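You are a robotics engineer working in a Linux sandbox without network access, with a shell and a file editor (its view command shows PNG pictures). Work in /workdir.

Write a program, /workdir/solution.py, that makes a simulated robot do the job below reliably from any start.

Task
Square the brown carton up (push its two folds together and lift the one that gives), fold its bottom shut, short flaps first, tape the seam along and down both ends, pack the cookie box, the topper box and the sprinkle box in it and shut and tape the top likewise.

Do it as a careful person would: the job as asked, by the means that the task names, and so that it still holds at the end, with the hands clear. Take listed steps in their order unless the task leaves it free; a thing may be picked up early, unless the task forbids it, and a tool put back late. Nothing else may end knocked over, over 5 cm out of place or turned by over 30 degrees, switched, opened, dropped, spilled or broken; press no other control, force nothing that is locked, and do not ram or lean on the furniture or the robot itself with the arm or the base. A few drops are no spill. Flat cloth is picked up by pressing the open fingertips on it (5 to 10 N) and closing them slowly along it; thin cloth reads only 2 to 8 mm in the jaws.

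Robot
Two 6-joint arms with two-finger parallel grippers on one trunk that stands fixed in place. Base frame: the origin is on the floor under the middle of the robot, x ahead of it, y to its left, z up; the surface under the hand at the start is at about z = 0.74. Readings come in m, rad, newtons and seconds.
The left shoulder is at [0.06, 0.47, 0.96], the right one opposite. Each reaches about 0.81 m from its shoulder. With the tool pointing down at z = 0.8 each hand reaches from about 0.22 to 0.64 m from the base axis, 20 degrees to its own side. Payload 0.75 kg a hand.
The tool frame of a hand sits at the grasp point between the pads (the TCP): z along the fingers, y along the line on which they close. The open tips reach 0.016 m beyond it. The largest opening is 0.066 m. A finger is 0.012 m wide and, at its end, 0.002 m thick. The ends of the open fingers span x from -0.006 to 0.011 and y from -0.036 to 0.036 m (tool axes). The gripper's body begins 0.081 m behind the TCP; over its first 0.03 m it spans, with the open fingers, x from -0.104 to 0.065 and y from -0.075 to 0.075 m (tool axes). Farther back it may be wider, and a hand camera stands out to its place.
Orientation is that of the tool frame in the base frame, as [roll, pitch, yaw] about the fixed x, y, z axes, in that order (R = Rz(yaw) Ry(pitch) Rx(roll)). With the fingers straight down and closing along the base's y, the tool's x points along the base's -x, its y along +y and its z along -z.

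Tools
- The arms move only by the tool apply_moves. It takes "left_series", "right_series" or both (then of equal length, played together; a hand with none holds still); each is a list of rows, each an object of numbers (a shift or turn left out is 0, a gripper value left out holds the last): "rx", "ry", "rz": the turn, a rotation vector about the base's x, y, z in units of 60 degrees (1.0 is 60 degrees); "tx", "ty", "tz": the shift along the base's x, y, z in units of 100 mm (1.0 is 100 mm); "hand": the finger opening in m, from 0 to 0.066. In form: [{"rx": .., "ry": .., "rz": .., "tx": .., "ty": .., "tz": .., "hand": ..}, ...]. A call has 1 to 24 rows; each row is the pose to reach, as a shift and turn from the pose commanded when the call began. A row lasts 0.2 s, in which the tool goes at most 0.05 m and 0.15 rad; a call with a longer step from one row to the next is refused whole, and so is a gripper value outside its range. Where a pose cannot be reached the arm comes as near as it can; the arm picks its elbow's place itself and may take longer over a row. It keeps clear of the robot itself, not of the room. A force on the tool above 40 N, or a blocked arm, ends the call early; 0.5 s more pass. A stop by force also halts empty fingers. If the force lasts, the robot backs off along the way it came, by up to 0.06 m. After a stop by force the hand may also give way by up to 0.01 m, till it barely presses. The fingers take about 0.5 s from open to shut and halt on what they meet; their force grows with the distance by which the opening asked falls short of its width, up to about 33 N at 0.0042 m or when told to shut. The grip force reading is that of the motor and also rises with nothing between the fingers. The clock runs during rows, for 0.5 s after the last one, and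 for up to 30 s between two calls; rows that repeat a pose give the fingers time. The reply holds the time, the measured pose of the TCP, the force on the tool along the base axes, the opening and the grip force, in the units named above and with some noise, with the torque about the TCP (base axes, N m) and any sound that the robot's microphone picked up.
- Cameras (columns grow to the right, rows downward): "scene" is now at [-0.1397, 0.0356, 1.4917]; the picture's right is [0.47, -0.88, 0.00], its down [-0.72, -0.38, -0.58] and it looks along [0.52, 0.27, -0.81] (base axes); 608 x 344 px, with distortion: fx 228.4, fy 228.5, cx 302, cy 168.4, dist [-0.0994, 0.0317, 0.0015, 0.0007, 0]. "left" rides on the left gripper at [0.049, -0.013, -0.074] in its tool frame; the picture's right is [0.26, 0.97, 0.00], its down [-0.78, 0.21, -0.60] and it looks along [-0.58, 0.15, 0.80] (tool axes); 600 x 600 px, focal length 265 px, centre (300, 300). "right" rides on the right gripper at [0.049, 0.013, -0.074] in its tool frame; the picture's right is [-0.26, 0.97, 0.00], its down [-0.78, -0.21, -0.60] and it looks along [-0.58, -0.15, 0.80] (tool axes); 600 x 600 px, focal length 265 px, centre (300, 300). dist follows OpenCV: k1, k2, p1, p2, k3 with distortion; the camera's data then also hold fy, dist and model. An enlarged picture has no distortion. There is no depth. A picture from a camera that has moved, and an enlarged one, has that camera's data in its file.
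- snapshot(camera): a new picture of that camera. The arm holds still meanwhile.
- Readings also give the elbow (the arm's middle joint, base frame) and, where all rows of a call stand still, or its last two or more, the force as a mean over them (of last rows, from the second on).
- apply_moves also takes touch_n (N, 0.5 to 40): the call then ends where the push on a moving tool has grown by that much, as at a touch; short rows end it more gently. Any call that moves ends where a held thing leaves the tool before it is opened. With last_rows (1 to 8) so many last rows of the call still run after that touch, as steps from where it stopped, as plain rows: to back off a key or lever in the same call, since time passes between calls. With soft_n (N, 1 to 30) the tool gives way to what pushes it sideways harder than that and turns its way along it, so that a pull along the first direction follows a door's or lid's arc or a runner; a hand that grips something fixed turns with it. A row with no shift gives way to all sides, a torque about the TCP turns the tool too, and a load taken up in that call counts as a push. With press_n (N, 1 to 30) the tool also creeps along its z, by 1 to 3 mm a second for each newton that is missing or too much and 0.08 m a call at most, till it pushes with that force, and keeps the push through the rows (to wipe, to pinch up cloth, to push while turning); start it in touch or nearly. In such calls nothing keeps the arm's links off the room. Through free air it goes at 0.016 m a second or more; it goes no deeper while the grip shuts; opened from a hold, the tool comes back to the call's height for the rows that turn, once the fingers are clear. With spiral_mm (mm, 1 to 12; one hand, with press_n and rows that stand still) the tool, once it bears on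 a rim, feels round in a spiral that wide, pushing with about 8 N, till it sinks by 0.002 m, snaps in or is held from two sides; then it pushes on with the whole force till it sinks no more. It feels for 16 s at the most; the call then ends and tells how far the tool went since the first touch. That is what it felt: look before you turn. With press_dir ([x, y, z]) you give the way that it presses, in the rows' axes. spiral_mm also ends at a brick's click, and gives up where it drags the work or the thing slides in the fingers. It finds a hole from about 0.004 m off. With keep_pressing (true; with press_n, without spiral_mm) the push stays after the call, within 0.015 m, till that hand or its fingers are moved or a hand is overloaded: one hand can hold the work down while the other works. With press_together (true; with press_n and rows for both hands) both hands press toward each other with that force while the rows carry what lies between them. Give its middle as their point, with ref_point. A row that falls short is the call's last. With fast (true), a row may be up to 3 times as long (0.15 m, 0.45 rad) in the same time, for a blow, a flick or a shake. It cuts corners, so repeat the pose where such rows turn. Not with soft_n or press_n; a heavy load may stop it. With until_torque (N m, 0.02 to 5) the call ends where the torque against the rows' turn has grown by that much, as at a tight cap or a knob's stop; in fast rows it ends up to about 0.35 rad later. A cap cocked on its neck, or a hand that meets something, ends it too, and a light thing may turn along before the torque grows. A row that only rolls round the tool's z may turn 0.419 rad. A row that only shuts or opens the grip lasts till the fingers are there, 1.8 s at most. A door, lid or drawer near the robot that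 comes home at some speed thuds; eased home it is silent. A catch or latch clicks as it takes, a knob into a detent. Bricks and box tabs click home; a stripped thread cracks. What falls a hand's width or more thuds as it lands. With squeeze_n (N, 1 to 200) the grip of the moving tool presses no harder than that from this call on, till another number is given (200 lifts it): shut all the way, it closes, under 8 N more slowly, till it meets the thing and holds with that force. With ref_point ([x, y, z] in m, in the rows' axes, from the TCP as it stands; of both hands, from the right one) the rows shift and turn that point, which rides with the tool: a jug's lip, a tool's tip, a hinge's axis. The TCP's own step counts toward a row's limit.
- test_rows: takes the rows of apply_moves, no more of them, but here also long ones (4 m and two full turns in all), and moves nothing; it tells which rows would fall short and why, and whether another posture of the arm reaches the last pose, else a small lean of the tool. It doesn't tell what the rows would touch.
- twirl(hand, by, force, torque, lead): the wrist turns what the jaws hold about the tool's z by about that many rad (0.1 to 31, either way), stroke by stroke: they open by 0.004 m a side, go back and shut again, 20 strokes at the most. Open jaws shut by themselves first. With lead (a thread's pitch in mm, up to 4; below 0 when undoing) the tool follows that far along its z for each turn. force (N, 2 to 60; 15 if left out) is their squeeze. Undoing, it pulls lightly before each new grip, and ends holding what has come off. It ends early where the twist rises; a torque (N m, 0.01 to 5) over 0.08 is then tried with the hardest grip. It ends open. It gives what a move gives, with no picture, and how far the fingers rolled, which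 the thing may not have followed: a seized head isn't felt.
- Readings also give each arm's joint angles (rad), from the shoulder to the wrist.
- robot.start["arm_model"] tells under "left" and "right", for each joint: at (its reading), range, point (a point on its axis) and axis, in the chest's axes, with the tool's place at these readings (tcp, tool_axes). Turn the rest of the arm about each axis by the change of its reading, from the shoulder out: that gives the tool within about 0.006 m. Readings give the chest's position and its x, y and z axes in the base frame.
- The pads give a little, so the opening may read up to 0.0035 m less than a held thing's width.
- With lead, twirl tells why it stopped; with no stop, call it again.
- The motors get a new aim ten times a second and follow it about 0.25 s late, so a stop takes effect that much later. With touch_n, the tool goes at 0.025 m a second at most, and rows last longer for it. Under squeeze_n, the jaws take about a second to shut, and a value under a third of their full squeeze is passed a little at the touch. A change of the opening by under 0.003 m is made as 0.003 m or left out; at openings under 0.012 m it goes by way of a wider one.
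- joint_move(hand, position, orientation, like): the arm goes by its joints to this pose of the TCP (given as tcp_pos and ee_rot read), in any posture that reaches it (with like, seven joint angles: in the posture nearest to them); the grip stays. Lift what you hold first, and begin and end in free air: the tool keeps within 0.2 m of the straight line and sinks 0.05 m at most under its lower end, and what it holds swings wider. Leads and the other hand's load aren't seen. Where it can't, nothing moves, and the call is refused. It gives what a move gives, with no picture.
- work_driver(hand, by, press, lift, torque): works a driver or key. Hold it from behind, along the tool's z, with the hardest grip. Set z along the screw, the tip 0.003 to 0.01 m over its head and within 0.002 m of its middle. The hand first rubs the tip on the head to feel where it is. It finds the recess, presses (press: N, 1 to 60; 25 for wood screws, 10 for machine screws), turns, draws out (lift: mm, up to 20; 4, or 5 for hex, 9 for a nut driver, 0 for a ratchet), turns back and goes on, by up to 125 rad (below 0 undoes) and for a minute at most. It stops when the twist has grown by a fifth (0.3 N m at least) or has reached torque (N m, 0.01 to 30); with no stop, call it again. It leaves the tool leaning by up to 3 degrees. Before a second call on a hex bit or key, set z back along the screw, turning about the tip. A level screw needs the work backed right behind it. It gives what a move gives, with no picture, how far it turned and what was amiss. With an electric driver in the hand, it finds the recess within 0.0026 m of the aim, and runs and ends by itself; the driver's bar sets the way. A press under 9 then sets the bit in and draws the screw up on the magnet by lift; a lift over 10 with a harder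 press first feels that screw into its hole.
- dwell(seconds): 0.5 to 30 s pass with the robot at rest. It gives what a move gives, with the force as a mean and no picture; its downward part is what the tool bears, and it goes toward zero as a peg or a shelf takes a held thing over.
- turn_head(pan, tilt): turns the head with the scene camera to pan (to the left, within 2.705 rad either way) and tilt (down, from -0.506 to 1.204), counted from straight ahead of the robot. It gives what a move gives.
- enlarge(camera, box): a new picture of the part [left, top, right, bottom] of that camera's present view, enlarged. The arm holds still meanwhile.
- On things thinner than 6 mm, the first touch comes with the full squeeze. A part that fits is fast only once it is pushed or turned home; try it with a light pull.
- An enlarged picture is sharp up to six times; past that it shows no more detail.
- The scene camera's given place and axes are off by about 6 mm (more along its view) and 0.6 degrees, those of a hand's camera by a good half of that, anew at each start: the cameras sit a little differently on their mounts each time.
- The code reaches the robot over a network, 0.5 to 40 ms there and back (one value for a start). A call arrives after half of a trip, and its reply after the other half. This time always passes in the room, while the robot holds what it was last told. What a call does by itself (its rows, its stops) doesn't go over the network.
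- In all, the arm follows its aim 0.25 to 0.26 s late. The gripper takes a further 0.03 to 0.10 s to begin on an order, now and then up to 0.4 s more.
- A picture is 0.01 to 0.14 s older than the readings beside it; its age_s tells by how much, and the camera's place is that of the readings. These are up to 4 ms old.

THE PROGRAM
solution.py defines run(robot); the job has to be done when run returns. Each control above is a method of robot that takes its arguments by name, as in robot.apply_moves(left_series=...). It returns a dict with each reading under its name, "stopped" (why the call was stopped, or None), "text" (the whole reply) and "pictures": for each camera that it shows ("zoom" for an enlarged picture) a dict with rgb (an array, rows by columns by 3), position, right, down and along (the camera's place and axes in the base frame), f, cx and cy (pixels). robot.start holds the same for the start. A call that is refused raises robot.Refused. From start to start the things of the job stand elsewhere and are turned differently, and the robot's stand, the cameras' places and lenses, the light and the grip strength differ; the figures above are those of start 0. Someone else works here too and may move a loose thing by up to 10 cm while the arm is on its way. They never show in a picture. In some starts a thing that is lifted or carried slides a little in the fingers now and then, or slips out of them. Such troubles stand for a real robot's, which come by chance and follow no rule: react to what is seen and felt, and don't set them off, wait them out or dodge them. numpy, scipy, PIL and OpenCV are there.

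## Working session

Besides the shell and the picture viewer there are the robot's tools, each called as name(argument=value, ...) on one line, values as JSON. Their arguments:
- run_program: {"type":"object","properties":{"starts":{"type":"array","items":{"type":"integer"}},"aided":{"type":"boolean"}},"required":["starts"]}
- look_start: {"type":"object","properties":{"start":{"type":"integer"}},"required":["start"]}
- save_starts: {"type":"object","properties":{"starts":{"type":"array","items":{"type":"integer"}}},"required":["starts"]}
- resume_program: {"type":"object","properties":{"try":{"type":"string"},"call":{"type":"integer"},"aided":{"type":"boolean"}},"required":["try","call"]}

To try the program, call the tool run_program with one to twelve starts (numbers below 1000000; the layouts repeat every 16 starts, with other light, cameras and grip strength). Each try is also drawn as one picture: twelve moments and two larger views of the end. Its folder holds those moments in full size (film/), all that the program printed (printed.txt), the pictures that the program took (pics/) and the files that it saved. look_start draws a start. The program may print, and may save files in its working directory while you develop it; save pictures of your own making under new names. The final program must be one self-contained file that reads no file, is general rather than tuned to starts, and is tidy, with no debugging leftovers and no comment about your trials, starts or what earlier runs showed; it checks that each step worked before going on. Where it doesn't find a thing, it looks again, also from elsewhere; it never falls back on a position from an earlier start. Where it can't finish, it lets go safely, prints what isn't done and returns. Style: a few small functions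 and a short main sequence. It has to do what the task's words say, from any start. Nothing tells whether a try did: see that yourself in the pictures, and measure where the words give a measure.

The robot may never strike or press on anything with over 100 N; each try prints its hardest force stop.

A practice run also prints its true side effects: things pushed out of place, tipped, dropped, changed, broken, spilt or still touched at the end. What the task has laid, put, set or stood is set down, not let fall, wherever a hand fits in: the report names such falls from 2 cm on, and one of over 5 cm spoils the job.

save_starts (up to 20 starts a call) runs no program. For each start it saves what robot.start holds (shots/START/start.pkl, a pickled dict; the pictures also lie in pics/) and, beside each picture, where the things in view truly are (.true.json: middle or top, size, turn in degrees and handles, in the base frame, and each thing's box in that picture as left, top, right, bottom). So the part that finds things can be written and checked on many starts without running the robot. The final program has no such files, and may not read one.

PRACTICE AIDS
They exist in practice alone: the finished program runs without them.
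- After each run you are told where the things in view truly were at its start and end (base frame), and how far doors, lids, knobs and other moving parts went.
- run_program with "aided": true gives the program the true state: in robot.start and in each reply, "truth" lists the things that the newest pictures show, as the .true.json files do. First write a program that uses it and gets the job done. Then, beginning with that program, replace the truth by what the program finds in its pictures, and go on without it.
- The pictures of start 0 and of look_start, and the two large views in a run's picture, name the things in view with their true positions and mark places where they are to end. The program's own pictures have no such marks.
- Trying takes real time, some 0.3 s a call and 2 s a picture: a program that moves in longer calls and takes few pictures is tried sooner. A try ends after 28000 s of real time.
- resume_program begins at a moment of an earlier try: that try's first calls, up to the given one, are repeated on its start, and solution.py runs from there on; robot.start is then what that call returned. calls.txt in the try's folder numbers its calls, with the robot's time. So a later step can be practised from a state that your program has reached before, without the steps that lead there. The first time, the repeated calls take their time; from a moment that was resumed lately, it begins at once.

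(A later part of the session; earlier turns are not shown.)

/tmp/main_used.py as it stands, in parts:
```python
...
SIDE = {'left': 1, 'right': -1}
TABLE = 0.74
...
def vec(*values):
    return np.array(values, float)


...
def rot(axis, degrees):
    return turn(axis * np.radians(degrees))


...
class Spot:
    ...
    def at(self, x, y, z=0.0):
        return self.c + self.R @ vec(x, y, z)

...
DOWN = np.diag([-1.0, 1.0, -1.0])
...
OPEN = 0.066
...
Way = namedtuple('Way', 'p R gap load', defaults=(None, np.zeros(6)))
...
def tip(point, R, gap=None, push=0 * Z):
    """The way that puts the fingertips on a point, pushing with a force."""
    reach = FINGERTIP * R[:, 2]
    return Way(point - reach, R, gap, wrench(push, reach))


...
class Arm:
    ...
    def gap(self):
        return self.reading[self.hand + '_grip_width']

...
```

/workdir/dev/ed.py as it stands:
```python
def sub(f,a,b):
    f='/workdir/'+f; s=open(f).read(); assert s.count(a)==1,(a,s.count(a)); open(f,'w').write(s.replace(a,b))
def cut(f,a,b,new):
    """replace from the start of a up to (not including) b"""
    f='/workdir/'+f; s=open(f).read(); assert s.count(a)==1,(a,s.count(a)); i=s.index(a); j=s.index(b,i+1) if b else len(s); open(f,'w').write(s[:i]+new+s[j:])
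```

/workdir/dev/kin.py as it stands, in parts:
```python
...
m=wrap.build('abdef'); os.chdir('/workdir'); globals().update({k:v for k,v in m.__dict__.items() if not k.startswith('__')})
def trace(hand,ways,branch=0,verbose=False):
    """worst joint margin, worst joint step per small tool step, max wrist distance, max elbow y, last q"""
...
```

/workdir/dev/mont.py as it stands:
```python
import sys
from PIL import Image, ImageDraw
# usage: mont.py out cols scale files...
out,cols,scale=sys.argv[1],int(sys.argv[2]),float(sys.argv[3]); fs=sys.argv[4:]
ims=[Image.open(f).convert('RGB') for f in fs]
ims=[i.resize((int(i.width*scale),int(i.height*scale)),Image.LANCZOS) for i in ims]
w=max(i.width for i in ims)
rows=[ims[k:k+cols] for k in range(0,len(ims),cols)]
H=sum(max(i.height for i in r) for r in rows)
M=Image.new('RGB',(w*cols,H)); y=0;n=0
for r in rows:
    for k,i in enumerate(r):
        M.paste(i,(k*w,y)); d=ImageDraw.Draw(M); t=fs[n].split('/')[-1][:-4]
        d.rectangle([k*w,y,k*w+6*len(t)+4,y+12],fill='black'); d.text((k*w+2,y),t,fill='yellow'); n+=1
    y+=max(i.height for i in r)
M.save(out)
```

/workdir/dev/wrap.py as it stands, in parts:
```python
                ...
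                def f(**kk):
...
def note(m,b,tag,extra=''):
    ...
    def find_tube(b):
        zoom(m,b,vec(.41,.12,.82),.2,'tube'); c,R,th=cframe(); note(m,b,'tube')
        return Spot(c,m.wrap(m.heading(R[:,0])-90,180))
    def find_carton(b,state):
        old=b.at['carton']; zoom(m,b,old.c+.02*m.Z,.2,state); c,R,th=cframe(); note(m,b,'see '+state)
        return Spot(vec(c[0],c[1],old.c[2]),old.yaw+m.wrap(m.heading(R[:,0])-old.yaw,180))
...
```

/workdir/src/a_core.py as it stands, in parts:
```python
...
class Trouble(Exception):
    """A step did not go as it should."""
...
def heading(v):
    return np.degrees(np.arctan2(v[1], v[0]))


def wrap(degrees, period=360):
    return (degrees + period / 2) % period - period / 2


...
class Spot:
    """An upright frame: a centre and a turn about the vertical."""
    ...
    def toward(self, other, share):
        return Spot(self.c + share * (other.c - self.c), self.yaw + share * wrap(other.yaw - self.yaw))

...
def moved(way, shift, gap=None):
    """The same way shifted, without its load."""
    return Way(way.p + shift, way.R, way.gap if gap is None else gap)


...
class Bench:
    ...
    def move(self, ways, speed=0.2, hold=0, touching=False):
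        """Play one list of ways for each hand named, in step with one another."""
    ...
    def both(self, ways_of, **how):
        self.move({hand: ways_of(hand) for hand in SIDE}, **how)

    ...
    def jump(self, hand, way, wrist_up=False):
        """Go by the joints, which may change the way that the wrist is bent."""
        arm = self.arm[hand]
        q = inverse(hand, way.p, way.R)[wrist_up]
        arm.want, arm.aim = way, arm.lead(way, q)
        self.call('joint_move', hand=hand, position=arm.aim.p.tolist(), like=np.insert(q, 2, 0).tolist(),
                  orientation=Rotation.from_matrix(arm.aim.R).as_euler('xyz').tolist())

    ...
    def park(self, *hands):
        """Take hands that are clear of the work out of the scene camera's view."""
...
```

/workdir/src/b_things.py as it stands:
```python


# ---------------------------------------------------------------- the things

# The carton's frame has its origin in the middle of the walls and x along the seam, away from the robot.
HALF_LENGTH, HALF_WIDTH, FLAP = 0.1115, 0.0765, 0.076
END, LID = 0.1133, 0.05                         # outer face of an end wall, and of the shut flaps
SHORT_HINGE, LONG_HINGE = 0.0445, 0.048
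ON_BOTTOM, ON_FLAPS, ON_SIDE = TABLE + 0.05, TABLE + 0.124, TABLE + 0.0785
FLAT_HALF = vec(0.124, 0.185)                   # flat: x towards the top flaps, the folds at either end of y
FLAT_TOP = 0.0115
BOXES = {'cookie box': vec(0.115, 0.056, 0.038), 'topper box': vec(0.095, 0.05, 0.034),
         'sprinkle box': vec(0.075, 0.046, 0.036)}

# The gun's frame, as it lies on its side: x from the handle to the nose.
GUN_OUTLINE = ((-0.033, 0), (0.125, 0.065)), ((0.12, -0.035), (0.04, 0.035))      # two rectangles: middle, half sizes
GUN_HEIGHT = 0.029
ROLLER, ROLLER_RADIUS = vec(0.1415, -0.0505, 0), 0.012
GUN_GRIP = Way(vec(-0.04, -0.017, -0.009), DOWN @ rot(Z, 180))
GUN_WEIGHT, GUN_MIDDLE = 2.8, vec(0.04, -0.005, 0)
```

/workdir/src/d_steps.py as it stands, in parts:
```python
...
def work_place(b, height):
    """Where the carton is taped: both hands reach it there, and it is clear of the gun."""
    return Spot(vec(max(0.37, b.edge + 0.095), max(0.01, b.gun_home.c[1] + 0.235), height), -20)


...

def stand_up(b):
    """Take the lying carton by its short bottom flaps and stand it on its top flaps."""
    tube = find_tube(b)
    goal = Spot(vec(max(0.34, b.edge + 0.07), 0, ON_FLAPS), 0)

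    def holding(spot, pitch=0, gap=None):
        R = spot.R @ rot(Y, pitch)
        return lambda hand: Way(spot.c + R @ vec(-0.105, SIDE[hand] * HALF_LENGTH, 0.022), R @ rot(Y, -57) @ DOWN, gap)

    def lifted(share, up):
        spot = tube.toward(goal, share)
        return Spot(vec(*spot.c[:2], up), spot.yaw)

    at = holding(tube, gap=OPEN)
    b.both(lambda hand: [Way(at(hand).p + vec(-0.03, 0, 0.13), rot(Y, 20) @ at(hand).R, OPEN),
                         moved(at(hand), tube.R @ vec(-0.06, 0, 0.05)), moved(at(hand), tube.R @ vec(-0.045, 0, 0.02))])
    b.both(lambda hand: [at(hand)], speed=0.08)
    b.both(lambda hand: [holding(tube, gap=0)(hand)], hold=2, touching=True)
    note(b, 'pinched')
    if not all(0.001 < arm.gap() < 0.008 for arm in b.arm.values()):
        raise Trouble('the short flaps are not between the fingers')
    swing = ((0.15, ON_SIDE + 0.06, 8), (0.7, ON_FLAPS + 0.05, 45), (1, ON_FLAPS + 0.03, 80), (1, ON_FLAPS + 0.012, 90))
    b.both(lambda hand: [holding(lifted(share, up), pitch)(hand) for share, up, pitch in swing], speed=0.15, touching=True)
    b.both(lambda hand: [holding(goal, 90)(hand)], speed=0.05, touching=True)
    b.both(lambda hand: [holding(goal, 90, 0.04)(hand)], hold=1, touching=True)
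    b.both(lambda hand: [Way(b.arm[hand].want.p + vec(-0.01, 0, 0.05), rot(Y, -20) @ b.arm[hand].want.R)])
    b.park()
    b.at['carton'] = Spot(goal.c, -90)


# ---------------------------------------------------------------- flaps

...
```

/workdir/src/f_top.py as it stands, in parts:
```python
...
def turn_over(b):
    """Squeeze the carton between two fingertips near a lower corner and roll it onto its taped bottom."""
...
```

```bash
cd /workdir; cat src/e_tape.py src/f_top.py; cat dev/wrap.py dev/sol_main.py dev/kin.py; cat dev/m
```

```text
# ---------------------------------------------------------------- taping

def holding_gun(point, yaw, pitch, roll=90, push=0 * Z, weight=GUN_WEIGHT):
    """The way of the right hand that puts the gun's roller on a point."""
    G = rot(Z, yaw) @ rot(Y, pitch) @ rot(X, roll)
    reach = G @ (ROLLER - GUN_GRIP.p)
    load = wrench(push, reach) + wrench(weight * Z, G @ (GUN_MIDDLE - GUN_GRIP.p))
    return Way(point - reach, G @ GUN_GRIP.R, None, load)


def rearing(gun):
    """Ways that stand the lying gun up on its nose, so that its weight does not twist it in the fingers."""
    ways = []
    for pitch, roll, share in ((0, 7, 0), (12, 15, 0.15), (24, 35, 0.5), (32, 65, 1)):
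        yaw = gun.yaw + share * wrap(-15 - gun.yaw)
        axle = rot(Z, yaw) @ rot(Y, pitch) @ rot(X, roll) @ Z
        rise = ROLLER_RADIUS * np.hypot(*axle[:2]) - 0.002 - GUN_HEIGHT
        ways.append(holding_gun(gun.at(*ROLLER + rise * Z) + GUN_HEIGHT * axle, yaw, pitch, roll, weight=1.5 * (pitch > 0)))
    return ways


def hanging(carton, lean):
    """The gun in the air beside the carton, on its way there and back."""
    return holding_gun(vec(*carton.at(0.13, -0.17)[:2], carton.c[2] + 0.11), carton.yaw, 90 - lean)


def fetch_gun(b):
    ways = rearing(find_gun(b))
    b.grip('right', 0.05)
    b.jump('right', moved(ways[0], 0.12 * Z), wrist_up=True)
    b.go('right', moved(ways[0], 0.045 * Z))
    b.go('right', ways[0], speed=0.08)
    b.go('right', ways[0]._replace(gap=0), hold=3, touching=True)
    note(b, 'gun gripped')
    if not 0.017 < b.arm['right'].gap() < 0.026:
        raise Trouble('the handle of the gun is not between the fingers')
    b.go('right', *ways[1:], speed=0.12, touching=True)
    note(b, 'reared')


def return_gun(b):
    ways = rearing(b.gun_home)[::-1]
    b.go('right', ways[0]._replace(p=ways[0].p + 0.1 * Z), ways[0]._replace(p=ways[0].p + 0.03 * Z))
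    b.go('right', *ways, speed=0.08, touching=True)
    b.grip('right', 0.05)
    b.lift(0.12, 'right')
    b.park('right')


class Roller:
    """Steers the gun's roller in the plane of the seam, by stops (x, z, lean of the gun)."""

    def __init__(self, b, carton):
        self.b, self.carton, self.shift, self.stop = b, carton, np.zeros(3), None

    def go(self, *stops, push=0 * Z, speed=0.1):
        ways = []
        for stop in np.array(stops, float):
            last = stop if self.stop is None else self.stop
            for x, z, lean in np.linspace(last, stop, 2 + int(abs(stop[2] - last[2]) / 12))[1:]:
                ways.append(holding_gun(self.carton.at(*vec(x, 0, z) + self.shift), self.carton.yaw, 90 - lean,
                                        push=self.carton.R @ push))
            self.stop = stop
        self.b.braced('right', *ways, speed=speed)

    def lag(self):
        want, now = self.b.arm['right'].want, self.b.arm['right'].pose()
        reach = GUN_GRIP.R.T @ (ROLLER - GUN_GRIP.p)
        return (want.p + want.R @ reach - now.p - now.R @ reach) @ self.carton.R

    def settle(self, push):
        """Move the aim to where the roller is along the push, so that only the push bears on it. Tells how far."""
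        ahead = -self.lag() @ unit(push)
        self.shift += ahead * unit(push)
        return ahead

    def feel(self, push, gap):
        """Creep along the push till the carton answers it, which should be after the gap."""
        self.shift -= gap * unit(push)
        self.stop[:2] += gap * unit(push)[::2]
        for _ in range(10):
            self.go(self.stop, push=push, speed=0.05)
            if self.settle(push) < 0.002:
                return
        raise Trouble('the roller does not meet the carton')

    def roll(self, *stops, push):
        for stop in stops:
            self.go(stop, push=push, speed=0.04)
            note(self.b, 'roll', self)
            if abs(self.settle(push)) > 0.012:
                raise Trouble('the roller has left the face of the carton')

    def centre(self):
        """Bring the roller into the plane of the seam, by sight."""
        self.shift[1] -= find_roller(self.b, self.carton)


OUTSIDE, ABOVE, LEG = END + ROLLER_RADIUS, LID + ROLLER_RADIUS, -0.01      # the roller's x at a wall, its z on top and lowest
FAR_LEAN, NEAR_LEAN, WALL_PUSH, TOP_PUSH = -52, 80, 7.5, 8.0


def tape_far_end(roller):
    roller.go((OUTSIDE + 0.035, ABOVE + 0.04, 0), (OUTSIDE + 0.025, ABOVE, FAR_LEAN), speed=0.15)
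    roller.centre()
    roller.go((OUTSIDE + 0.025, LEG, FAR_LEAN))
    roller.feel(-3 * X, 0.025)
    roller.roll(*[(OUTSIDE, z, FAR_LEAN) for z in (LEG, 0.01, 0.03)], push=-WALL_PUSH * X)
    roller.go((OUTSIDE, ABOVE, FAR_LEAN), push=-WALL_PUSH * X, speed=0.025)
    note(roller.b, 'far top', roller)


def tape_along(roller):
    b, carton = roller.b, roller.carton
    roller.go((END - 0.008, ABOVE + 0.016, FAR_LEAN), (END - 0.012, ABOVE + 0.016, 0))
    roller.feel(-TOP_PUSH * Z, 0.016)
    roller.roll(*[(x, ABOVE, 0) for x in (0.08, 0.04, 0.005)], push=-TOP_PUSH * Z)
    b.go('left', moved(b.arm['left'].want, 0.02 * Z), moved(b.arm['left'].want, carton.R @ vec(-0.03, 0.17, 0.07), 0.04))
    roller.roll(*[(x, ABOVE, 8) for x in (-0.04, -0.085)], push=-TOP_PUSH * Z)
    roller.go((-END - 0.012, ABOVE, 8), push=-TOP_PUSH * Z, speed=0.03)
    note(b, 'near top', roller)


def steady(carton, up=0.0, push=0 * Z):
    """The left hand on the far half of the taped flaps, its open fingers in line with the seam."""
    return tip(carton.at(0.045, 0.012, LID + up), leaning(carton, Y, 50) @ rot(Z, 90), 0.04, push)


def tape_near_end(roller):
    b = roller.b
    roller.go((-END + 0.03, ABOVE + 0.018, NEAR_LEAN))
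    roller.feel(-3 * Z, 0.018)
    note(b, 'felt top', roller)
    roller.go((-END, ABOVE + 0.01, NEAR_LEAN), (-OUTSIDE - 0.025, ABOVE + 0.005, NEAR_LEAN), (-OUTSIDE - 0.025, LID - 0.006, NEAR_LEAN))
    roller.centre()
    roller.feel(3 * X, 0.025)
    roller.roll(*[(-OUTSIDE, z, NEAR_LEAN) for z in (LID - 0.006, 0.03, 0.01, LEG)], push=WALL_PUSH * X)
    roller.go((-OUTSIDE - 0.012, LEG, NEAR_LEAN), (-OUTSIDE - 0.025, LEG, 30))
    roller.feel(4 * X, 0.02)
    note(b, 'cut', roller)
    roller.go((-OUTSIDE - 0.04, LEG, 30), (-OUTSIDE - 0.04, ABOVE + 0.05, 30))


# ---------------------------------------------------------------- turning over and packing

def turn_over(b):
    """Squeeze the carton between two fingertips near a lower corner and roll it onto its taped bottom."""
    carton = find_carton(b, 'taped')

    def finger(hand, angle, gap=0.0, squeeze=0.0, up=0.0):
        side, pivot = SIDE[hand], rot(Y, angle) @ vec(-0.08, 0, -0.035)
        height = 0.213 * cos(angle - np.clip(angle, 65.3, 113.7)) + 0.012 * sin(angle) + up
        R = rot(X, side * np.interp(height, (0.09, 0.17), (28, 0))) @ rot(Y, angle + 160 * (side < 0)) @ rot(X, -side * 90)
        point = carton.at(pivot[0], side * (HALF_WIDTH + 0.002 + gap), TABLE + height - carton.c[2])
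        return tip(point, carton.R @ R @ DOWN, 0, carton.R @ vec(0, -side * squeeze, 0))

    for hand in SIDE:
        b.jump(hand, finger(hand, 0, 0.06, up=0.07), wrist_up=hand == 'right')
    b.both(lambda hand: [finger(hand, 0, 0.025)])
    b.both(lambda hand: [finger(hand, 0), finger(hand, 0, 0, 9)], speed=0.05, touching=True)
    note(b, 'squeezed')
    for k in range(1, 181, 45):
        b.both(lambda hand: [finger(hand, angle, 0, 9) for angle in range(k + 14, k + 45, 15)], speed=0.1, touching=True)
        note(b, 'rolled')
    b.both(lambda hand: [finger(hand, 180, 0, 6, -0.004), finger(hand, 180, 0.03), finger(hand, 180, 0.06, up=0.1)], speed=0.1)
    b.park()
    b.at['carton'] = Spot(vec(*carton.c[:2], ON_BOTTOM), carton.yaw)


def splay_long_flaps(b):
    """Bend both long flaps outwards, so that a hand gets down into the carton."""
    carton = b.at['carton'] = find_carton(b, 'upright')

    def finger(hand, angle, rho=0.05, off=-0.007, effort=0.0):
        out = SIDE[hand] * Y
        return tip(on_flap(carton, out, -angle, rho, off), leaning(carton, out, 10 + angle / 8) @ rot(Z, -90 * SIDE[hand]), 0,
                   effort * crease_push(carton, out, -angle, rho))

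    b.both(lambda hand: [Way(finger(hand, 0, 0.13, 0.05).p, carton.R @ DOWN, 0), finger(hand, 0, 0.105, -0.022)])
    b.both(lambda hand: [finger(hand, 0, 0.05, -0.022)], speed=0.1)
    note(b, 'inside')
    b.both(lambda hand: [finger(hand, angle, effort=1) for angle in (0, 10, 20, 35, 50, 65, 80, 95)], speed=0.07, hold=10,
           touching=True)
    note(b, 'splayed')
    b.both(lambda hand: [finger(hand, 65), finger(hand, 45, 0.06, -0.02), finger(hand, 35, 0.13, -0.02)])
    b.park()


# For each box: its place along the carton, what it stands on, and how the hand leans to keep off the near flap.
FLOOR = -0.042
SLOTS = {'cookie box': (-0.048, 0, 15), 'topper box': (0.02, 0, 0), 'sprinkle box': (-0.042, 0.038, 12)}
GRIP_DEPTH = 0.003


def pick_up(b, name):
    box = b.at[name]
    hand, top = nearer_hand(box.c), Z * (BOXES[name][2] / 2 - GRIP_DEPTH)
    R = reaching(hand, [box.c]) @ rot(Z, -wrap(box.yaw - heading(box.c - SHOULDER[hand]), 180))
    grasp = Way(box.c + top, R, OPEN)
    b.go(hand, moved(grasp, 0.13 * Z), moved(grasp, 0.045 * Z))
    grasp = aim_at_box(b, hand, name, grasp)
    b.go(hand, moved(grasp, -0.03 * grasp.R[:, 2]), grasp, speed=0.07)
    b.grip(hand, 0, 15)
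    note(b, 'gripped')
    if abs(b.arm[hand].gap() - BOXES[name][1] + 0.001) > 0.005:
        raise Trouble(f'the {name} is not between the fingers')
    b.go(hand, moved(b.arm[hand].want, 0.06 * Z), Way(box.c + 0.21 * Z - 0.08 * unit(box.c - SHOULDER[hand]) * vec(1, 1, 0),
                                                      outward(hand, box.c)))
    return hand


def put_in(b, hand, name):
    carton, side, (along, base, lean), height = b.at['carton'], SIDE[hand], SLOTS[name], BOXES[name][2]
    shift = np.zeros(3)

    def over(x, y, bottom, lean=0):
        R = carton.R @ rot(Y, lean) @ rot(Z, -90 * side) @ DOWN
        return Way(carton.at(x, side * y, bottom + height / 2) + shift - R[:, 2] * (height / 2 - GRIP_DEPTH), R)

    b.go(hand, over(0, 0.2, 0.125), over(0, 0.08, 0.125), over(0, 0.012, 0.075))
    shift -= find_held(b, name, carton.at(0, side * 0.012, 0.075 + height / 2))
    rest = FLOOR + base + BOXES[name][1] / 2 * sin(lean)
    b.go(hand, over(along / 3, 0, 0.06), over(along / 2, 0, rest + 0.035, lean / 2), over(along, 0, rest + 0.012, lean), speed=0.1)
    b.go(hand, over(along, 0, rest - 0.001, lean), speed=0.04, touching=True)
    note(b, 'set down')
    b.grip(hand, min(OPEN, BOXES[name][1] + 0.012), 200)
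    b.go(hand, over(along + 0.03 * sin(lean), 0, rest + 0.03, lean), over(0, 0.02, 0.075), over(0, 0.09, 0.125), speed=0.12)
    b.park(hand)
    del b.at[name]
    b.packed.append(name)


def pack(b, name):
    look_at_table(b)
    make_room(b, [name], [(b.at['carton'], PACKING_ROOM)], PICKING_REACH)
    b.at['carton'] = find_carton(b, 'splayed')
    put_in(b, pick_up(b, name), name)


def shut_top(b):
    """Fold the short flaps; the far one is bent far in so that it stays, the near one is held till a long flap covers it."""
    carton = b.at['carton'] = find_carton(b, 'splayed')

    def finger(hand, angle, rho, lean, off=0.008, effort=0.0):
        out = -SIDE[hand] * X
        R = carton.R @ rot(Y, -SIDE[hand] * lean) @ rot(X, -25 * SIDE[hand]) @ DOWN
        return tip(on_flap(carton, out, angle, rho, off, 0.025), R, 0, effort * crease_push(carton, out, angle, rho))

    b.both(lambda hand: [finger(hand, 0, 0.115, 8, 0.035), finger(hand, 0, 0.05, 12, 0.028)])
    b.both(lambda hand: [finger(hand, angle, 0.05, 12, 0.008 - angle / 25000, 1) for angle in (0, 10, 20, 35, 50, 65, 80, 95)],
           speed=0.07, touching=True)
    note(b, 'short shut')
    b.go('left', b.arm['left'].want._replace(load=wrench(-8 * Z, 0 * Z)), touching=True)
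    b.braced('right', finger('right', 115, 0.043, 8, 0.005, 1), finger('right', 138, 0.038, 5, 0.007, 1),
             finger('right', 160, 0.034, 4, 0.008, 1.3), speed=0.06)
    b.call('dwell', seconds=8)
    note(b, 'far tucked')
    b.braced('right', finger('right', 130, 0.035, 5), finger('right', 90, 0.045, 5, 0.02), finger('right', 90, 0.05, 0, 0.09))
    note(b, 'far free')
    fold_long_flap(b, carton, 'right', HOLD_AT + 0.04, -60)
    b.go('left', moved(b.arm['left'].want, 0.02 * Z), moved(b.arm['left'].want, carton.R @ vec(0, 0.04, 0.1)))
    fold_long_flap(b, carton, 'left', HOLD_AT, -60)
    take_over(b, carton)
"""dev wrapper: builds the program from src/, with truth stubs, checkpoints and logs"""
import os,re,glob,pickle,time,types,sys,json,traceback
import numpy as np
np.set_printoptions(precision=3,suppress=True,linewidth=170)
def build(parts):
    m=types.ModuleType('main'); sys.modules['main']=m
    src=''.join(open(f).read() for f in sorted(glob.glob('/workdir/src/*.py')) if os.path.basename(f)[0] in parts)
    open('main_used.py','w').write(src); exec(compile(src,'main_used.py','exec'),m.__dict__); return m
def startno(): return int(re.search(r'start(\d+)',os.getcwd()).group(1))
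G=types.SimpleNamespace(n=0,truth={},t0=time.time(),last=None,k=0,cam=None)
def T(): return G.truth
def hook(m):
    orig=m.Bench.call
    def call(b,tool,**k):
        class R:
            def __getattr__(s,name):
                def f(**kk):
                    r=getattr(real,name)(**kk); G.n+=1; G.last=r if 'clock' in r else G.last
                    if 'truth' in r:
                        G.now={t['name'].replace('brown carton','c'):t for t in r['truth']}; G.truth.update(G.now)
                    odd={a:v for a,v in r.items() if not a.startswith(('left_','right_','chest','head')) and a not in('truth','pictures','stopped','text','clock') and 'allow a turn' not in a and 'stop' not in a}
                    if odd.get('heard') in('rip',): odd.pop('heard')
                    if (odd or r['stopped']) and name not in('enlarge','snapshot'): print('  !!',G.n,str(r['stopped'])[:120],str(odd)[:260])
                    if name in('enlarge','snapshot'):
                        pic=list(r['pictures'].values())[0]
                        pickle.dump(dict(pic=pic,truth=G.now if 'truth' in r else {},tag=G.tag,read={a:v for a,v in G.last.items() if a.startswith(('left_','right_'))},args=kk),open(f'see/{G.n:03d}_{G.tag}.pkl','wb'))
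                    return r
                return f
        real=b.robot; b.robot=R()
        try: return orig(b,tool,**k)
        finally: b.robot=real
    lead=m.Arm.lead
    def lead2(a,way,q=None):
        r=lead(a,way,q); q=a.q; w=np.linalg.norm(way.p-m.WRIST*way.R[:,2]-m.SHOULDER[a.hand]); ey=.47-.3059*np.sin(q[1]+.1974)*np.sin(q[0])
        bad='elbow %.3f'%ey if a.hand=='left' and ey>.53 else 'wrist %.3f'%w if w>.585 else 'limit %s'%q if min((q-m.JOINT_RANGE[:,0]).min(),(m.JOINT_RANGE[:,1]-q).min())<.02 else None
        if bad and G.warn!=(G.n,a.hand): G.warn=G.n,a.hand; print('  ??',G.n+1,a.hand,bad,way.p)
        return r
    m.Arm.lead=lead2; G.warn=0
    m.Bench.call=call; G.tag='x'; G.now={}
    m.note=lambda b,tag,*a: note(m,b,tag,*a)
def cframe():
    """centre and axes (right->left wall, front->back, bottom->top)"""
    from scipy.spatial.transform import Rotation as Rot
    A=np.array; mm=[];t=[]; N=G.now; th=90
    for k in('left','right','back'):
        if f'c {k} wall' in N: th=N[f'c {k} wall']['now']; th=180-th if k=='back' else th
    d=A([-np.cos(np.radians(th)),np.sin(np.radians(th)),0])
    W={'front':-.0765*d,'back':.0765*d,'left':A([.1115,0,0]),'right':A([-.1115,0,0])}
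    for k,p in W.items():
        for e,s in(('bottom',-1),('top',1)):
            f=N.get(f'c {k} {e} flap')
            if f: mm.append(p+A([0,0,s*(.048 if k in('front','back') else .0445)])); t.append(f['pivot'])
        f=N.get(f'c {k} wall')
        if f: mm.append(p); t.append(f['centre'])
    if len(t)<3: return None
    mm=A(mm);t=A(t); r,e=Rot.align_vectors(t-t.mean(0),mm-mm.mean(0))
    return t.mean(0)-r.apply(mm.mean(0)),r.as_matrix(),th
def true_gun(m,b):
    from scipy.spatial.transform import Rotation as Rot
    t=G.truth['red tape gun']; R=b.arm['right'].pose().R; c=np.array(t['centre']); v=c-t['handles'][0]
    return c,Rot.align_vectors([m.unit(v),-R[:,1]],[m.unit(m.vec(.0934,.017,0)),m.Y],weights=[1,1])[0].as_matrix()
def note(m,b,tag,extra=''):
    o=f'[{G.n} {G.last["clock"]:.0f}s] {tag}:'
    o+=' '+' '.join(sorted(k[2].upper()*(k[2:6]=='back')+k[2]*(k[2:6]!='back')+k.split()[2][0]+'%.0f'%t['now'] for k,t in G.now.items() if 'now' in t and abs(t['now'])>.7))
    f=cframe()
    if f: o+=f' c={np.round(f[0]*1000).astype(int)} y{(m.heading(f[1][:,0])+135)%180-135:.0f} t{np.degrees(np.arccos(min(1,abs(f[1][2,2])))):.0f}'
    for h,a in b.arm.items():
        if abs(a.want.p[1])<.399 or a.want.p[2]<1.03: o+=f' {h[0]}{np.round(a.lag()*1000).astype(int)}F{np.round(a.push()).astype(int)}w{a.gap()*1000:.0f}'
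    if tag in('gripped','set down','see splayed','far free') and f:
        k=true_carton(m,b.at['carton'])
        for n in m.BOXES:
            if n in G.now: p=(np.array(G.now[n]['centre'])-k.c)@k.R*1000; o+=f' {n[:3]}{np.round(p).astype(int)}' if abs(p[1])<80 else ''
    if hasattr(extra,'stop'):
        r=extra; c,G_=true_gun(m,b); f=cframe(); k=true_carton(m,r.carton); p=(c+G_@m.ROLLER-k.c)@k.R*1000; a=b.arm['right']; tq=np.dot(a.reading['right_wrist_torque'],k.R[:,1])
        o=f'[{G.n}] {tag} {np.round(r.stop*(1000,1000,1)).astype(int)} true{np.round(p).astype(int)} cant{np.round(np.degrees(G_[:,2]@k.R)[[0,2]]).astype(int)} lag{np.round(r.lag()*1000).astype(int)} sh{np.round(r.shift*1000).astype(int)} Tq{tq:.2f} w{a.gap()*1000:.1f} c{np.round((k.c-r.carton.c)*1000).astype(int)}{k.yaw-r.carton.yaw:.0f} {b.heard[:4]}'; extra=''
    print(re.sub(r'\[ +','[',re.sub(' +',' ',o)),extra)
def true_carton(m,old):
    f=cframe()
    if f is None: return old
    return m.Spot(f[0],old.yaw+m.wrap(m.heading(f[1][:,0])-old.yaw,180))
def zoom(m,b,P,half,tag):
    G.tag=tag
    if G.cam is None: G.cam=b.call('snapshot',camera='scene')['pictures']['scene']
    c=G.cam; d=P-c['position']; z=d@c['along']; x,y=d@c['right']/z,d@c['down']/z; r2=x*x+y*y; g=1+c['dist'][0]*r2+c['dist'][1]*r2*r2
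    u,v=c['cx']+c['f']*x*g,c['cy']+c['f']*y*g; h=half*c['f']/z; H,W=c['rgb'].shape[:2]; w=h*W/H
    return b.call('enlarge',camera='scene',box=[int(max(0,u-w)),int(max(0,v-h)),int(min(W,u+w)),int(min(H,v+h))])
def wrist(m,b,h,tag): G.tag=tag; return b.call('snapshot',camera=h)
EDGE={0:.22,6:.29,**{k:.21 for k in(1,3,4,5,13,14)}}; BACK={6:.76,1:.645,3:.645,14:.645}
def stubs(m):
    vec,Spot=m.vec,m.Spot
    def look_at_table(b):
        zoom(m,b,vec(.48,.04,.75),.3,'table'); t=G.truth; L=startno()%16
        b.edge,b.back=EDGE.get(L,.245),BACK.get(L,.69)
        for n in m.BOXES:
            if n not in b.packed: b.at[n]=Spot(t[n]['centre'],t[n]['yaw'])
        g=t['red tape gun']; b.at['gun']=Spot(g['centre'],g['yaw'])
        if 'carton' not in b.at:
            i=t['c inside']; a=i['yaw']; c=vec(*i['top'])+m.rot(m.Z,a)@vec(.0415,0,0); c=c+m.rot(m.Z,a+90)@vec(0,-.075,0)*1
            # 'inside' top lies 0.0415 towards the bottom flaps from the front wall's centre
            c=vec(*i['top'])+m.rot(m.Z,a+90)@vec(.0415,-.075,0); b.at['flat']=Spot(vec(c[0],c[1],.74),a+90)
        L=[f'{n[:3]}{np.round(s.c[:2]*1000).astype(int)}{s.yaw:.0f}' for n,s in b.at.items()]; print('   table',' '.join(x for x in L if x not in getattr(G,'L',[]))); G.L=L
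    def find_tube(b):
        zoom(m,b,vec(.41,.12,.82),.2,'tube'); c,R,th=cframe(); note(m,b,'tube')
        return Spot(c,m.wrap(m.heading(R[:,0])-90,180))
    def find_carton(b,state):
        old=b.at['carton']; zoom(m,b,old.c+.02*m.Z,.2,state); c,R,th=cframe(); note(m,b,'see '+state)
        return Spot(vec(c[0],c[1],old.c[2]),old.yaw+m.wrap(m.heading(R[:,0])-old.yaw,180))
    def find_gun(b):
        zoom(m,b,vec(.46,-.3,.77),.16,'gun'); g=G.truth['red tape gun']; return Spot(g['centre'],g['yaw'])
    def find_roller(b,carton):
        c,G_=true_gun(m,b); zoom(m,b,c+G_@m.ROLLER*.5,.17,'roller'); return (c+G_@m.ROLLER-carton.c)@carton.R[:,1]
    def aim_at_box(b,hand,name,grasp):
        wrist(m,b,hand,'box'); return grasp
    def find_held(b,name,point):
        zoom(m,b,point,.13,'held'); e=vec(*G.truth[name]['centre'])-point; print('   held off',np.round(e*1000),G.truth[name]['yaw']); return e*vec(1,1,0)
    for k,v in list(locals().items()):
        if callable(v) and k not in('vec','Spot'): setattr(m,k,v)
def play(robot,m,steps,stop=None):
    os.makedirs('st',exist_ok=True); os.makedirs('see',exist_ok=True)
    b=m.Bench(robot); b.packed=[]; G.last=robot.start; first=0
    G.now={t['name'].replace('brown carton','c'):t for t in robot.start.get('truth',[])}; G.truth.update(G.now)
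    key=lambda r:(round(r['clock'],1),tuple(np.round(r['left_tcp_pos'],2)),tuple(np.round(r['right_tcp_pos'],2)))
    if robot.start['clock']>0:
        best=None
        for f in sorted(glob.glob(f'/workdir/runs/*_start{startno()}/st/*.ck')):
            if os.getcwd() in f: continue
            d=pickle.load(open(f,'rb'))
            e=abs(d['key'][0]-robot.start['clock'])+20*np.abs(np.subtract(d['key'][1:],key(robot.start)[1:])).sum()
            if best is None or e<=best[0]: best=e,f,d
        e,f,d=best; print('resumed',f[14:],'%.2f'%e)
        b.__dict__.update(d['b']); G.n=d['n']; G.truth={**d['truth'],**G.now}; G.cam=d['cam']
        for a in b.arm.values(): a.reading=robot.start
        first=[s[0] for s in steps].index(d['next']) if d['next'] in [s[0] for s in steps] else 0
    def save(name):
        st={k:v for k,v in b.__dict__.items() if k!='robot'}
        for a in b.arm.values(): a.reading={k:v for k,v in a.reading.items() if k not in('pictures','truth','text')}
        r=st.get('r')
        if r: r.b=None
        pickle.dump(dict(b=st,n=G.n,truth=G.truth,cam=G.cam,next=name,key=key(G.last)),open(f'st/{G.n:03d}_{name}.ck','wb'))
    for name,f in steps[first:]:
        save(name)
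        if name==stop: print('stop before',name,'call',G.n); break
        print(f'== {name} call {G.n} t={G.last["clock"]:.0f} rt={time.time()-G.t0:.0f}')
        try: f(b)
        except Exception as e:
            print('FAILED',name,repr(e)[:200],[f'{x.name}:{x.lineno}' for x in traceback.extract_tb(e.__traceback__)][1:5]); note(m,b,'fail')
            try: zoom(m,b,m.vec(.4,.03,.82),.22,'fail')
            except Exception: pass
            break
    return b
import sys; sys.path.insert(0,'/workdir/dev')
import wrap
def run(robot):
    m=wrap.build('abdef'); wrap.hook(m); wrap.stubs(m); Z=m.Z
    def survey(b):
        b.call('turn_head',pan=.1,tilt=.95); b.park(); m.look_at_table(b); b.gun_home=b.at['gun']
    def square(b):
        for b.tries in range(4):
            try: return m.square_up(b)
            except m.Trouble as e: print(e); b.park(); m.look_at_table(b); m.lay_out(b)
    def gun(b):
        c=b.at['carton']=m.find_carton(b,'held'); m.fetch_gun(b); w=b.arm['right'].want
        b.go('right',w._replace(p=w.p+.08*Z),m.hanging(c,10))
    def far(b): b.r=m.Roller(b,b.at['carton']); m.tape_far_end(b.r)
    def along(b): b.r.b=b; m.tape_along(b.r)
    def near(b):
        b.r.b=b; c=b.r.carton; b.r.go((-m.END-.012,m.ABOVE+.018,8),(-m.END,m.ABOVE+.018,40)); wrap.zoom(m,b,c.at(0,0,.05),.13,'top'); b.go('left',m.steady(c,.05),m.steady(c,.015)); b.go('left',m.steady(c,0,-13*Z),speed=.06,touching=True)
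        m.tape_near_end(b.r); b.go('right',m.hanging(c,30)); b.lift(.05,'left'); b.park('left'); m.return_gun(b); m.find_carton(b,'taped'); m.find_gun(b)
    steps=[('survey',survey),('lay_out',m.lay_out),('square',square),('stand',m.stand_up),('tuck',m.tuck_bottom_flaps),('swing',m.swing_round),('shut_bottom',m.shut_bottom),
      ('tape_bottom',gun),('far',far),('along',along),('near',near),('flip',m.turn_over),('splay',m.splay_long_flaps),
      *[(n.split()[0],lambda b,n=n:m.pack(b,n)) for n in m.BOXES],('shut_top',m.shut_top),('tape_top',None)]
    wrap.play(robot,m,steps,'tape_top')
import sys,os; sys.path.insert(0,'/workdir/dev'); os.chdir('/tmp')
import wrap, numpy as np
m=wrap.build('abdef'); os.chdir('/workdir'); globals().update({k:v for k,v in m.__dict__.items() if not k.startswith('__')})
def trace(hand,ways,branch=0,verbose=False):
    """worst joint margin, worst joint step per small tool step, max wrist distance, max elbow y, last q"""
    q=inverse(hand,ways[0].p,ways[0].R)[branch] if np.isscalar(branch) else branch; worst,rate,wd,ey=9,0,0,0; a=ways[0]; q0=q
    for w in ways:
        n=max(1,int(max(np.linalg.norm(w.p-a.p)/.01,np.linalg.norm(rotvec(w.R@a.R.T))/.03)))
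        for k in range(1,n+1):
            x=between(a,w,k/n); qs=inverse(hand,x.p,x.R)
            for c in qs: c[[3,5]]+=2*np.pi*np.round((q[[3,5]]-c[[3,5]])/2/np.pi)
            c=min(qs,key=lambda c:np.abs(c-q).sum()); rate=max(rate,np.abs(c-q).max()); q=c
            worst=min(worst,(q-JOINT_RANGE[:,0]).min(),(JOINT_RANGE[:,1]-q).min()); wd=max(wd,np.linalg.norm(x.p-WRIST*x.R[:,2]-SHOULDER[hand]))
            ey=max(ey,.47-.3059*np.sin(q[1]+.1974)*np.sin(q[0]) if hand=='left' else 0)
        if verbose: print('  ',w.p,q.round(2))
        a=w
    return 'margin %.2f rate %.2f wrist %.3f elbow %.3f'%(worst,rate,wd,ey),q0.round(1),q.round(1)
#!/bin/bash
# m cols scale [pattern] [run]: montage of the latest run's pictures -> v/a.png
cd /workdir; rm -f v/a.png; d=${4:-$(ls -d runs/* | tail -1)}
python dev/mont.py v/a.png $1 $2 $(ls $d/pics/*.png | grep -v '/000_' | grep -E "${3:-zoom|left|right}" | tail -${N:-12})
```

```bash
cd /workdir; ls runs | tail -8; ls runs/050_start11 runs/050_start11/film; cat runs/050_start11/printed.txt | tail -30; ls start0/pics
```

```text
044_start14
045_start13
046_start13
047_start11
047_start14
048_start11
049_start11
050_start11
runs/050_start11:
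calls.txt
film
film.png
main_used.py
pics
printed.txt
see
solution.py
st

runs/050_start11/film:
00_119s.png
01_126s.png
02_134s.png
03_141s.png
04_151s.png
05_161s.png
06_179s.png
07_192s.png
08_205s.png
09_217s.png
10_230s.png
11_240s.png
resumed 049_start11/st/121_flip.ck 0.30
== flip call 121 t=205 rt=264
[122 205s] see taped: Bb90 Bw88 fb90 lb95 lw92 c=[371 -2 864] y-27 t0 
[126 214s] squeezed: Bb90 Bw88 fb90 lb95 lw92 rb95 rw92 c=[377 4 864] y-21 t0 l[0 -2 1]F[-3 -10 0]w0 r[-3 -1 -1]F[1 4 2]w0 
[127 217s] rolled: Bb90 Bw88 fb90 lb95 lw92 rb95 rw92 c=[373 -1 904] y-24 t28 l[-1 1 1]F[-5 -6 1]w0 r[2 3 5]F[9 17 1]w0 
[128 219s] rolled: Bb90 Bw88 fb90 ft1 lb94 lw92 rb94 rt2 rw92 c=[406 -13 904] y-23 t46 l[-4 -2 -2]F[-5 -9 -1]w0 r[-3 1 -4]F[4 10 -2]w0 
[129 222s] rolled: Bb90 Bw88 fb90 ft2 lb93 lw92 rb94 rt4 rw92 c=[451 -36 887] y-28 t67 l[-9 -4 -13]F[-6 -10 -6]w0 r[-8 2 -12]F[1 7 -7]w0 
[130 224s] rolled: Bb90 Bw88 fb90 ft1 lb93 lw92 rb93 rt1 rw92 c=[455 -42 854] y-117 t90 l[-3 -1 -1]F[-6 -7 0]w0 r[-3 0 -4]F[4 9 -3]w0 
== splay call 133 t=235 rt=346
[134 235s] see upright: fb90 ft1 lb92 lw92 c=[454 -44 853] y-119 t90 
  ?? 135 left wrist 0.586 [ 0.379 -0.003  0.968]
  ?? 135 right wrist 0.601 [ 0.519 -0.159  0.994]
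  !! 135 None {'left hand out of reach, approached as far as the arm can': 'row 20 (row 20: joint 6 at its end (1 is at the shoulder); short by 0.003 m and 0.087 rad)'}
FAILED splay Trouble('left hand out of reach, approached as far as the arm can') ['splay_long_flaps:807', 'both:254', 'move:244', 'call:30']
[135 240s] fail: Bb90 Bw88 fb90 ft1 lb92 lt10 lw92 rb93 rt1 rw92 c=[488 -59 854] y-97 t89 l[0 0 0]F[0 0 0]w0 r[0 0 0]F[0 0 0]w0 
000_left.json
000_left.png
000_right.json
000_right.png
000_scene.json
000_scene.png
```

```bash
cd /workdir; python dev/mont.py v/a.png 2 0.8 runs/050_start11/film/09_217s.png runs/050_start11/film/10_230s.png runs/050_start11/film/11_240s.png runs/050_start11/film/08_205s.png; python -c "
from PIL import Image; print(Image.open('v/a.png').size, Image.open('runs/050_start11/film.png').size)"
```

```text
(1024, 640) (1280, 1000)
```

View /workdir/v/a.png

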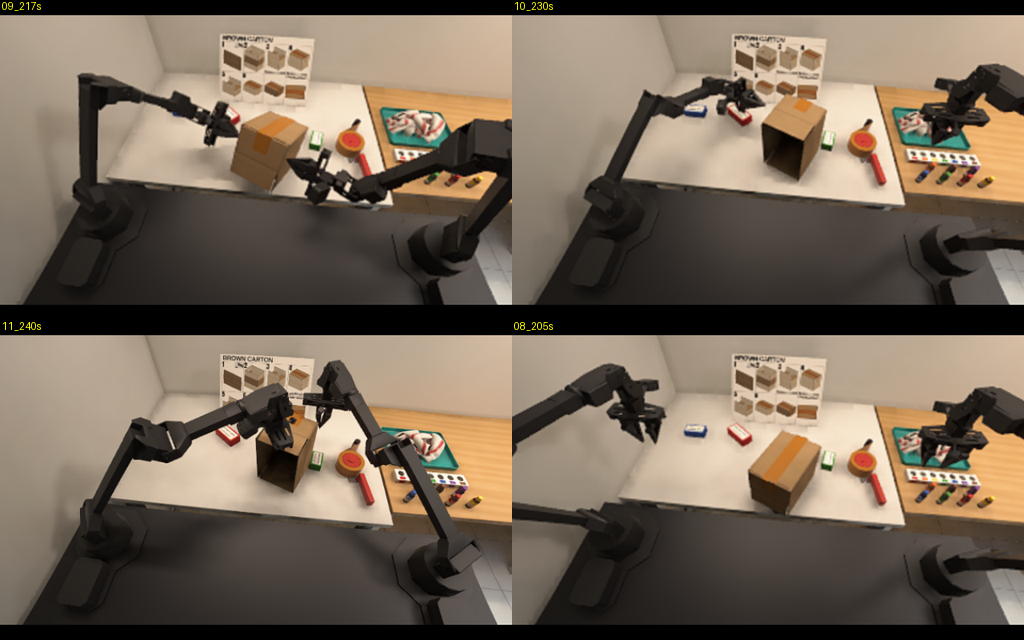

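```bash
cd /workdir/dev; cat ed.py; python - <<'E'
from ed import *
cut('../src/d_steps.py','def stand_up(b):','# ---------------------------------------------------------------- flaps','''def tip_up(b, lying, pinches, swing, goal):
    """Pinch upright flaps of the carton, which lies with them towards the robot, and turn it till they point up.

    The swing's stops are (share of the way to the goal, height of the carton's middle, angle).
    """
    def holding(spot, pitch=0, gap=None):
        R = spot.R @ rot(Y, pitch)
        return {hand: Way(spot.c + R @ point, R @ rot(Y, -57) @ DOWN, gap) for hand, point in pinches.items()}

    def play(*stops, **how):
        b.move({hand: [stop[hand] for stop in stops] for hand in pinches}, **how)

    b.move({hand: [Way(way.p + vec(-0.03, 0, 0.15), rot(Y, 20) @ way.R, OPEN), moved(way, lying.R @ vec(-0.06, 0, 0.05)),
                   moved(way, lying.R @ vec(-0.045, 0, 0.02))] for hand, way in holding(lying, gap=OPEN).items()})
    play(holding(lying), speed=0.08)
    play(holding(lying, gap=0), hold=2, touching=True)
    note(b, 'pinched')
    if not all(0.001 < b.arm[hand].gap() < 0.008 for hand in pinches):
        raise Trouble('the flaps are not between the fingers')
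    play(*[holding(Spot(vec(*lying.toward(goal, share).c[:2], up), lying.toward(goal, share).yaw), pitch)
           for share, up, pitch in swing], speed=0.15, touching=True)
    note(b, 'swung')
    play(holding(goal, 90), speed=0.05, touching=True)
    play(holding(goal, 90, 0.04), hold=1, touching=True)
    b.move({hand: [Way(way.p + vec(-0.01, 0, 0.06), rot(Y, -20) @ way.R)] for hand, way in holding(goal, 90).items()})
    b.park(*pinches)


def stand_up(b):
    """Take the lying carton by its short bottom flaps and stand it on its top flaps."""
    goal = Spot(vec(max(0.34, b.edge + 0.07), 0, ON_FLAPS), 0)
    swing = ((0.15, ON_SIDE + 0.06, 8), (0.7, ON_FLAPS + 0.05, 45), (1, ON_FLAPS + 0.03, 80), (1, ON_FLAPS + 0.012, 90))
    tip_up(b, find_tube(b), {hand: vec(-0.105, side * HALF_LENGTH, 0.022) for hand, side in SIDE.items()}, swing, goal)
    b.at['carton'] = Spot(goal.c, -90)


''')
cut('../src/f_top.py','def turn_over(b):','def splay_long_flaps','''def lay_on_end(b):
    """Lift the carton between two fingertips near one end, so that it swings round, and lower it on the other end."""
    carton = find_carton(b, 'taped')

    def finger(hand, along, height, angle, squeeze=0.0, gap=0.0):
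        side = SIDE[hand]
        R = rot(X, side * 12) @ rot(Y, angle + ROLL0[hand]) @ rot(X, -side * 90)
        point = carton.at(along, side * (HALF_WIDTH + 0.002 + gap), TABLE + height - carton.c[2])
        return tip(point, carton.R @ R @ DOWN, 0, carton.R @ vec(0, -side * squeeze, 0))

    def play(*stops, **how):
        b.both(lambda hand: [finger(hand, *stop) for stop in stops], **how)

    for hand in SIDE:
        b.jump(hand, finger(hand, -0.06, 0.19, 0, gap=0.06), wrist_up=UP0[hand])
    play((-0.06, 0.12, 0, 0, 0.03))
    play((-0.06, 0.12, 0), (-0.06, 0.12, 0, 11), speed=0.05, touching=True)
    note(b, 'squeezed')
    play((-0.04, 0.19, 25, 11), (0.0, 0.25, 55, 11), speed=0.1, touching=True)
    note(b, 'lifted')
    play((0.03, 0.25, 100, 11), speed=0.1, touching=True)
    note(b, 'rolled')
    play((0.04, 0.2, 92, 11), (0.04, 0.173, 90, 11), (0.04, 0.165, 90, 5), speed=0.06, touching=True)
    note(b, 'lowered')
    play((0.04, 0.165, 90, 0, 0.03), (0.04, 0.27, 70, 0, 0.09))
    b.park()
    b.at['carton'] = Spot(vec(*carton.at(0.04, 0)[:2], ON_END), carton.yaw)


ROLL0, UP0 = {'left': 0, 'right': 160}, {'left': False, 'right': True}


def stand_on_bottom(b):
    """Take the carton, which lies on its end, by a long flap and stand it on its taped bottom."""
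    goal = work_place(b, ON_BOTTOM)
    swing = ((0.1, ON_END + 0.02, 5), (0.5, ON_END + 0.035, 35), (0.9, ON_END, 65), (1, ON_BOTTOM + 0.02, 90))
    tip_up(b, find_carton(b, 'on end'), {'right': vec(-0.105, -HALF_WIDTH, 0)}, swing, goal)
    b.at['carton'] = goal


''')
sub('../src/b_things.py',"ON_BOTTOM, ON_FLAPS, ON_SIDE = TABLE + 0.05, TABLE + 0.124, TABLE + 0.0785","ON_BOTTOM, ON_FLAPS, ON_SIDE, ON_END = TABLE + vec(LID, 0.124, 0.0785, END)")
sub('wrap.py',"        return Spot(vec(c[0],c[1],old.c[2]),old.yaw+m.wrap(m.heading(R[:,0])-old.yaw,180))\n    def find_gun","        return Spot(vec(c[0],c[1],old.c[2]),old.yaw+m.wrap(m.heading(R[:,2 if state=='on end' else 0])-old.yaw,180))\n    def find_gun")
sub('wrap.py',"y{(m.heading(f[1][:,0])+135)%180-135:.0f}","y{(m.heading(f[1][:,1])+45)%180-135:.0f}")
sub('sol_main.py',"('flip',m.turn_over),","('flip',m.lay_on_end),('upright',m.stand_on_bottom),")
E
cat > t8.py <<'E'
from kin import *
for yaw in (-30,-20,-10):
  carton=Spot(vec(.371,0,ON_FLAPS),yaw)
  def finger(hand, along, height, angle, gap=0.0,r0=0):
        side = SIDE[hand]
        R = rot(X, side * 12) @ rot(Y, angle + r0) @ rot(X, -side * 90)
        point = carton.at(along, side * (HALF_WIDTH + 0.002 + gap), TABLE + height - carton.c[2])
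        return tip(point, carton.R @ R @ DOWN, 0)
  for hand in SIDE:
    for r0 in (-45,0,90,135,180):
      for br in (0,1):
        ws=[finger(hand,*s,r0=r0) for s in ((-.06,.19,0,.06),(-.06,.12,0,.03),(-.06,.12,0),(-.04,.19,25),(0,.25,55),(.03,.25,100),(.04,.165,90),(.04,.165,90,.03),(.04,.27,70,.09))]
        t=trace(hand,ws,br)
        if float(t[0].split()[1])>.2 and (yaw==-20 or r0 in(0,180)): print(yaw,hand,r0,br,*t)
  lying=Spot(vec(.41,-.015,ON_END),yaw); goal=Spot(vec(.37,.01,ON_BOTTOM),-20)
  def hold(spot,p): R=spot.R@rot(Y,p); return Way(spot.c+R@vec(-.105,-HALF_WIDTH,0),R@rot(Y,-57)@DOWN)
  w=hold(lying,0)
  ws=[Way(vec(.3,-.4,1.04),DOWN),Way(w.p + vec(-0.03, 0, 0.15), rot(Y, 20) @ w.R),moved(w, lying.R @ vec(-0.06, 0, 0.05)),w]+[hold(Spot(vec(*lying.toward(goal,s).c[:2],u),lying.toward(goal,s).yaw),p) for s,u,p in ((0.1, ON_END + 0.02, 5), (0.5, ON_END + 0.035, 35), (0.9, ON_END, 65), (1, ON_BOTTOM + 0.02, 90))]
  print('pinch',*trace('right',ws,0))
E
python t8.py
```

```text
def sub(f,a,b):
    f='/workdir/'+f; s=open(f).read(); assert s.count(a)==1,(a,s.count(a)); open(f,'w').write(s.replace(a,b))
def cut(f,a,b,new):
    """replace from the start of a up to (not including) b"""
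    f='/workdir/'+f; s=open(f).read(); assert s.count(a)==1,(a,s.count(a)); i=s.index(a); j=s.index(b,i+1) if b else len(s); open(f,'w').write(s[:i]+new+s[j:])
-30 left 0 0 margin 0.26 rate 0.05 wrist 0.567 elbow 0.402 [ 0.3  0.6  1.6  1.3  1.6 -0.7] [0.3 0.8 0.9 1.3 1.8 1. ]
-30 right 180 1 margin 0.49 rate 0.05 wrist 0.290 elbow 0.000 [ 1.2  0.1  2.6  0.1 -1.  -1.6] [ 0.7 -0.2  2.6 -0.6 -0.7  0.1]Traceback (most recent call last):
  File "<stdin>", line 2, in <module>
  File "/workdir/dev/ed.py", line 5, in cut
    f='/workdir/'+f; s=open(f).read(); assert s.count(a)==1,(a,s.count(a)); i=s.index(a); j=s.index(b,i+1) if b else len(s); open(f,'w').write(s[:i]+new+s[j:])
                       ~~~~^^^
FileNotFoundError: [Errno 2] No such file or directory: '/workdir/../src/d_steps.py'
Traceback (most recent call last):
  File "/workdir/dev/t8.py", line 15, in <module>
    lying=Spot(vec(.41,-.015,ON_END),yaw); goal=Spot(vec(.37,.01,ON_BOTTOM),-20)
                             ^^^^^^
NameError: name 'ON_END' is not defined
```

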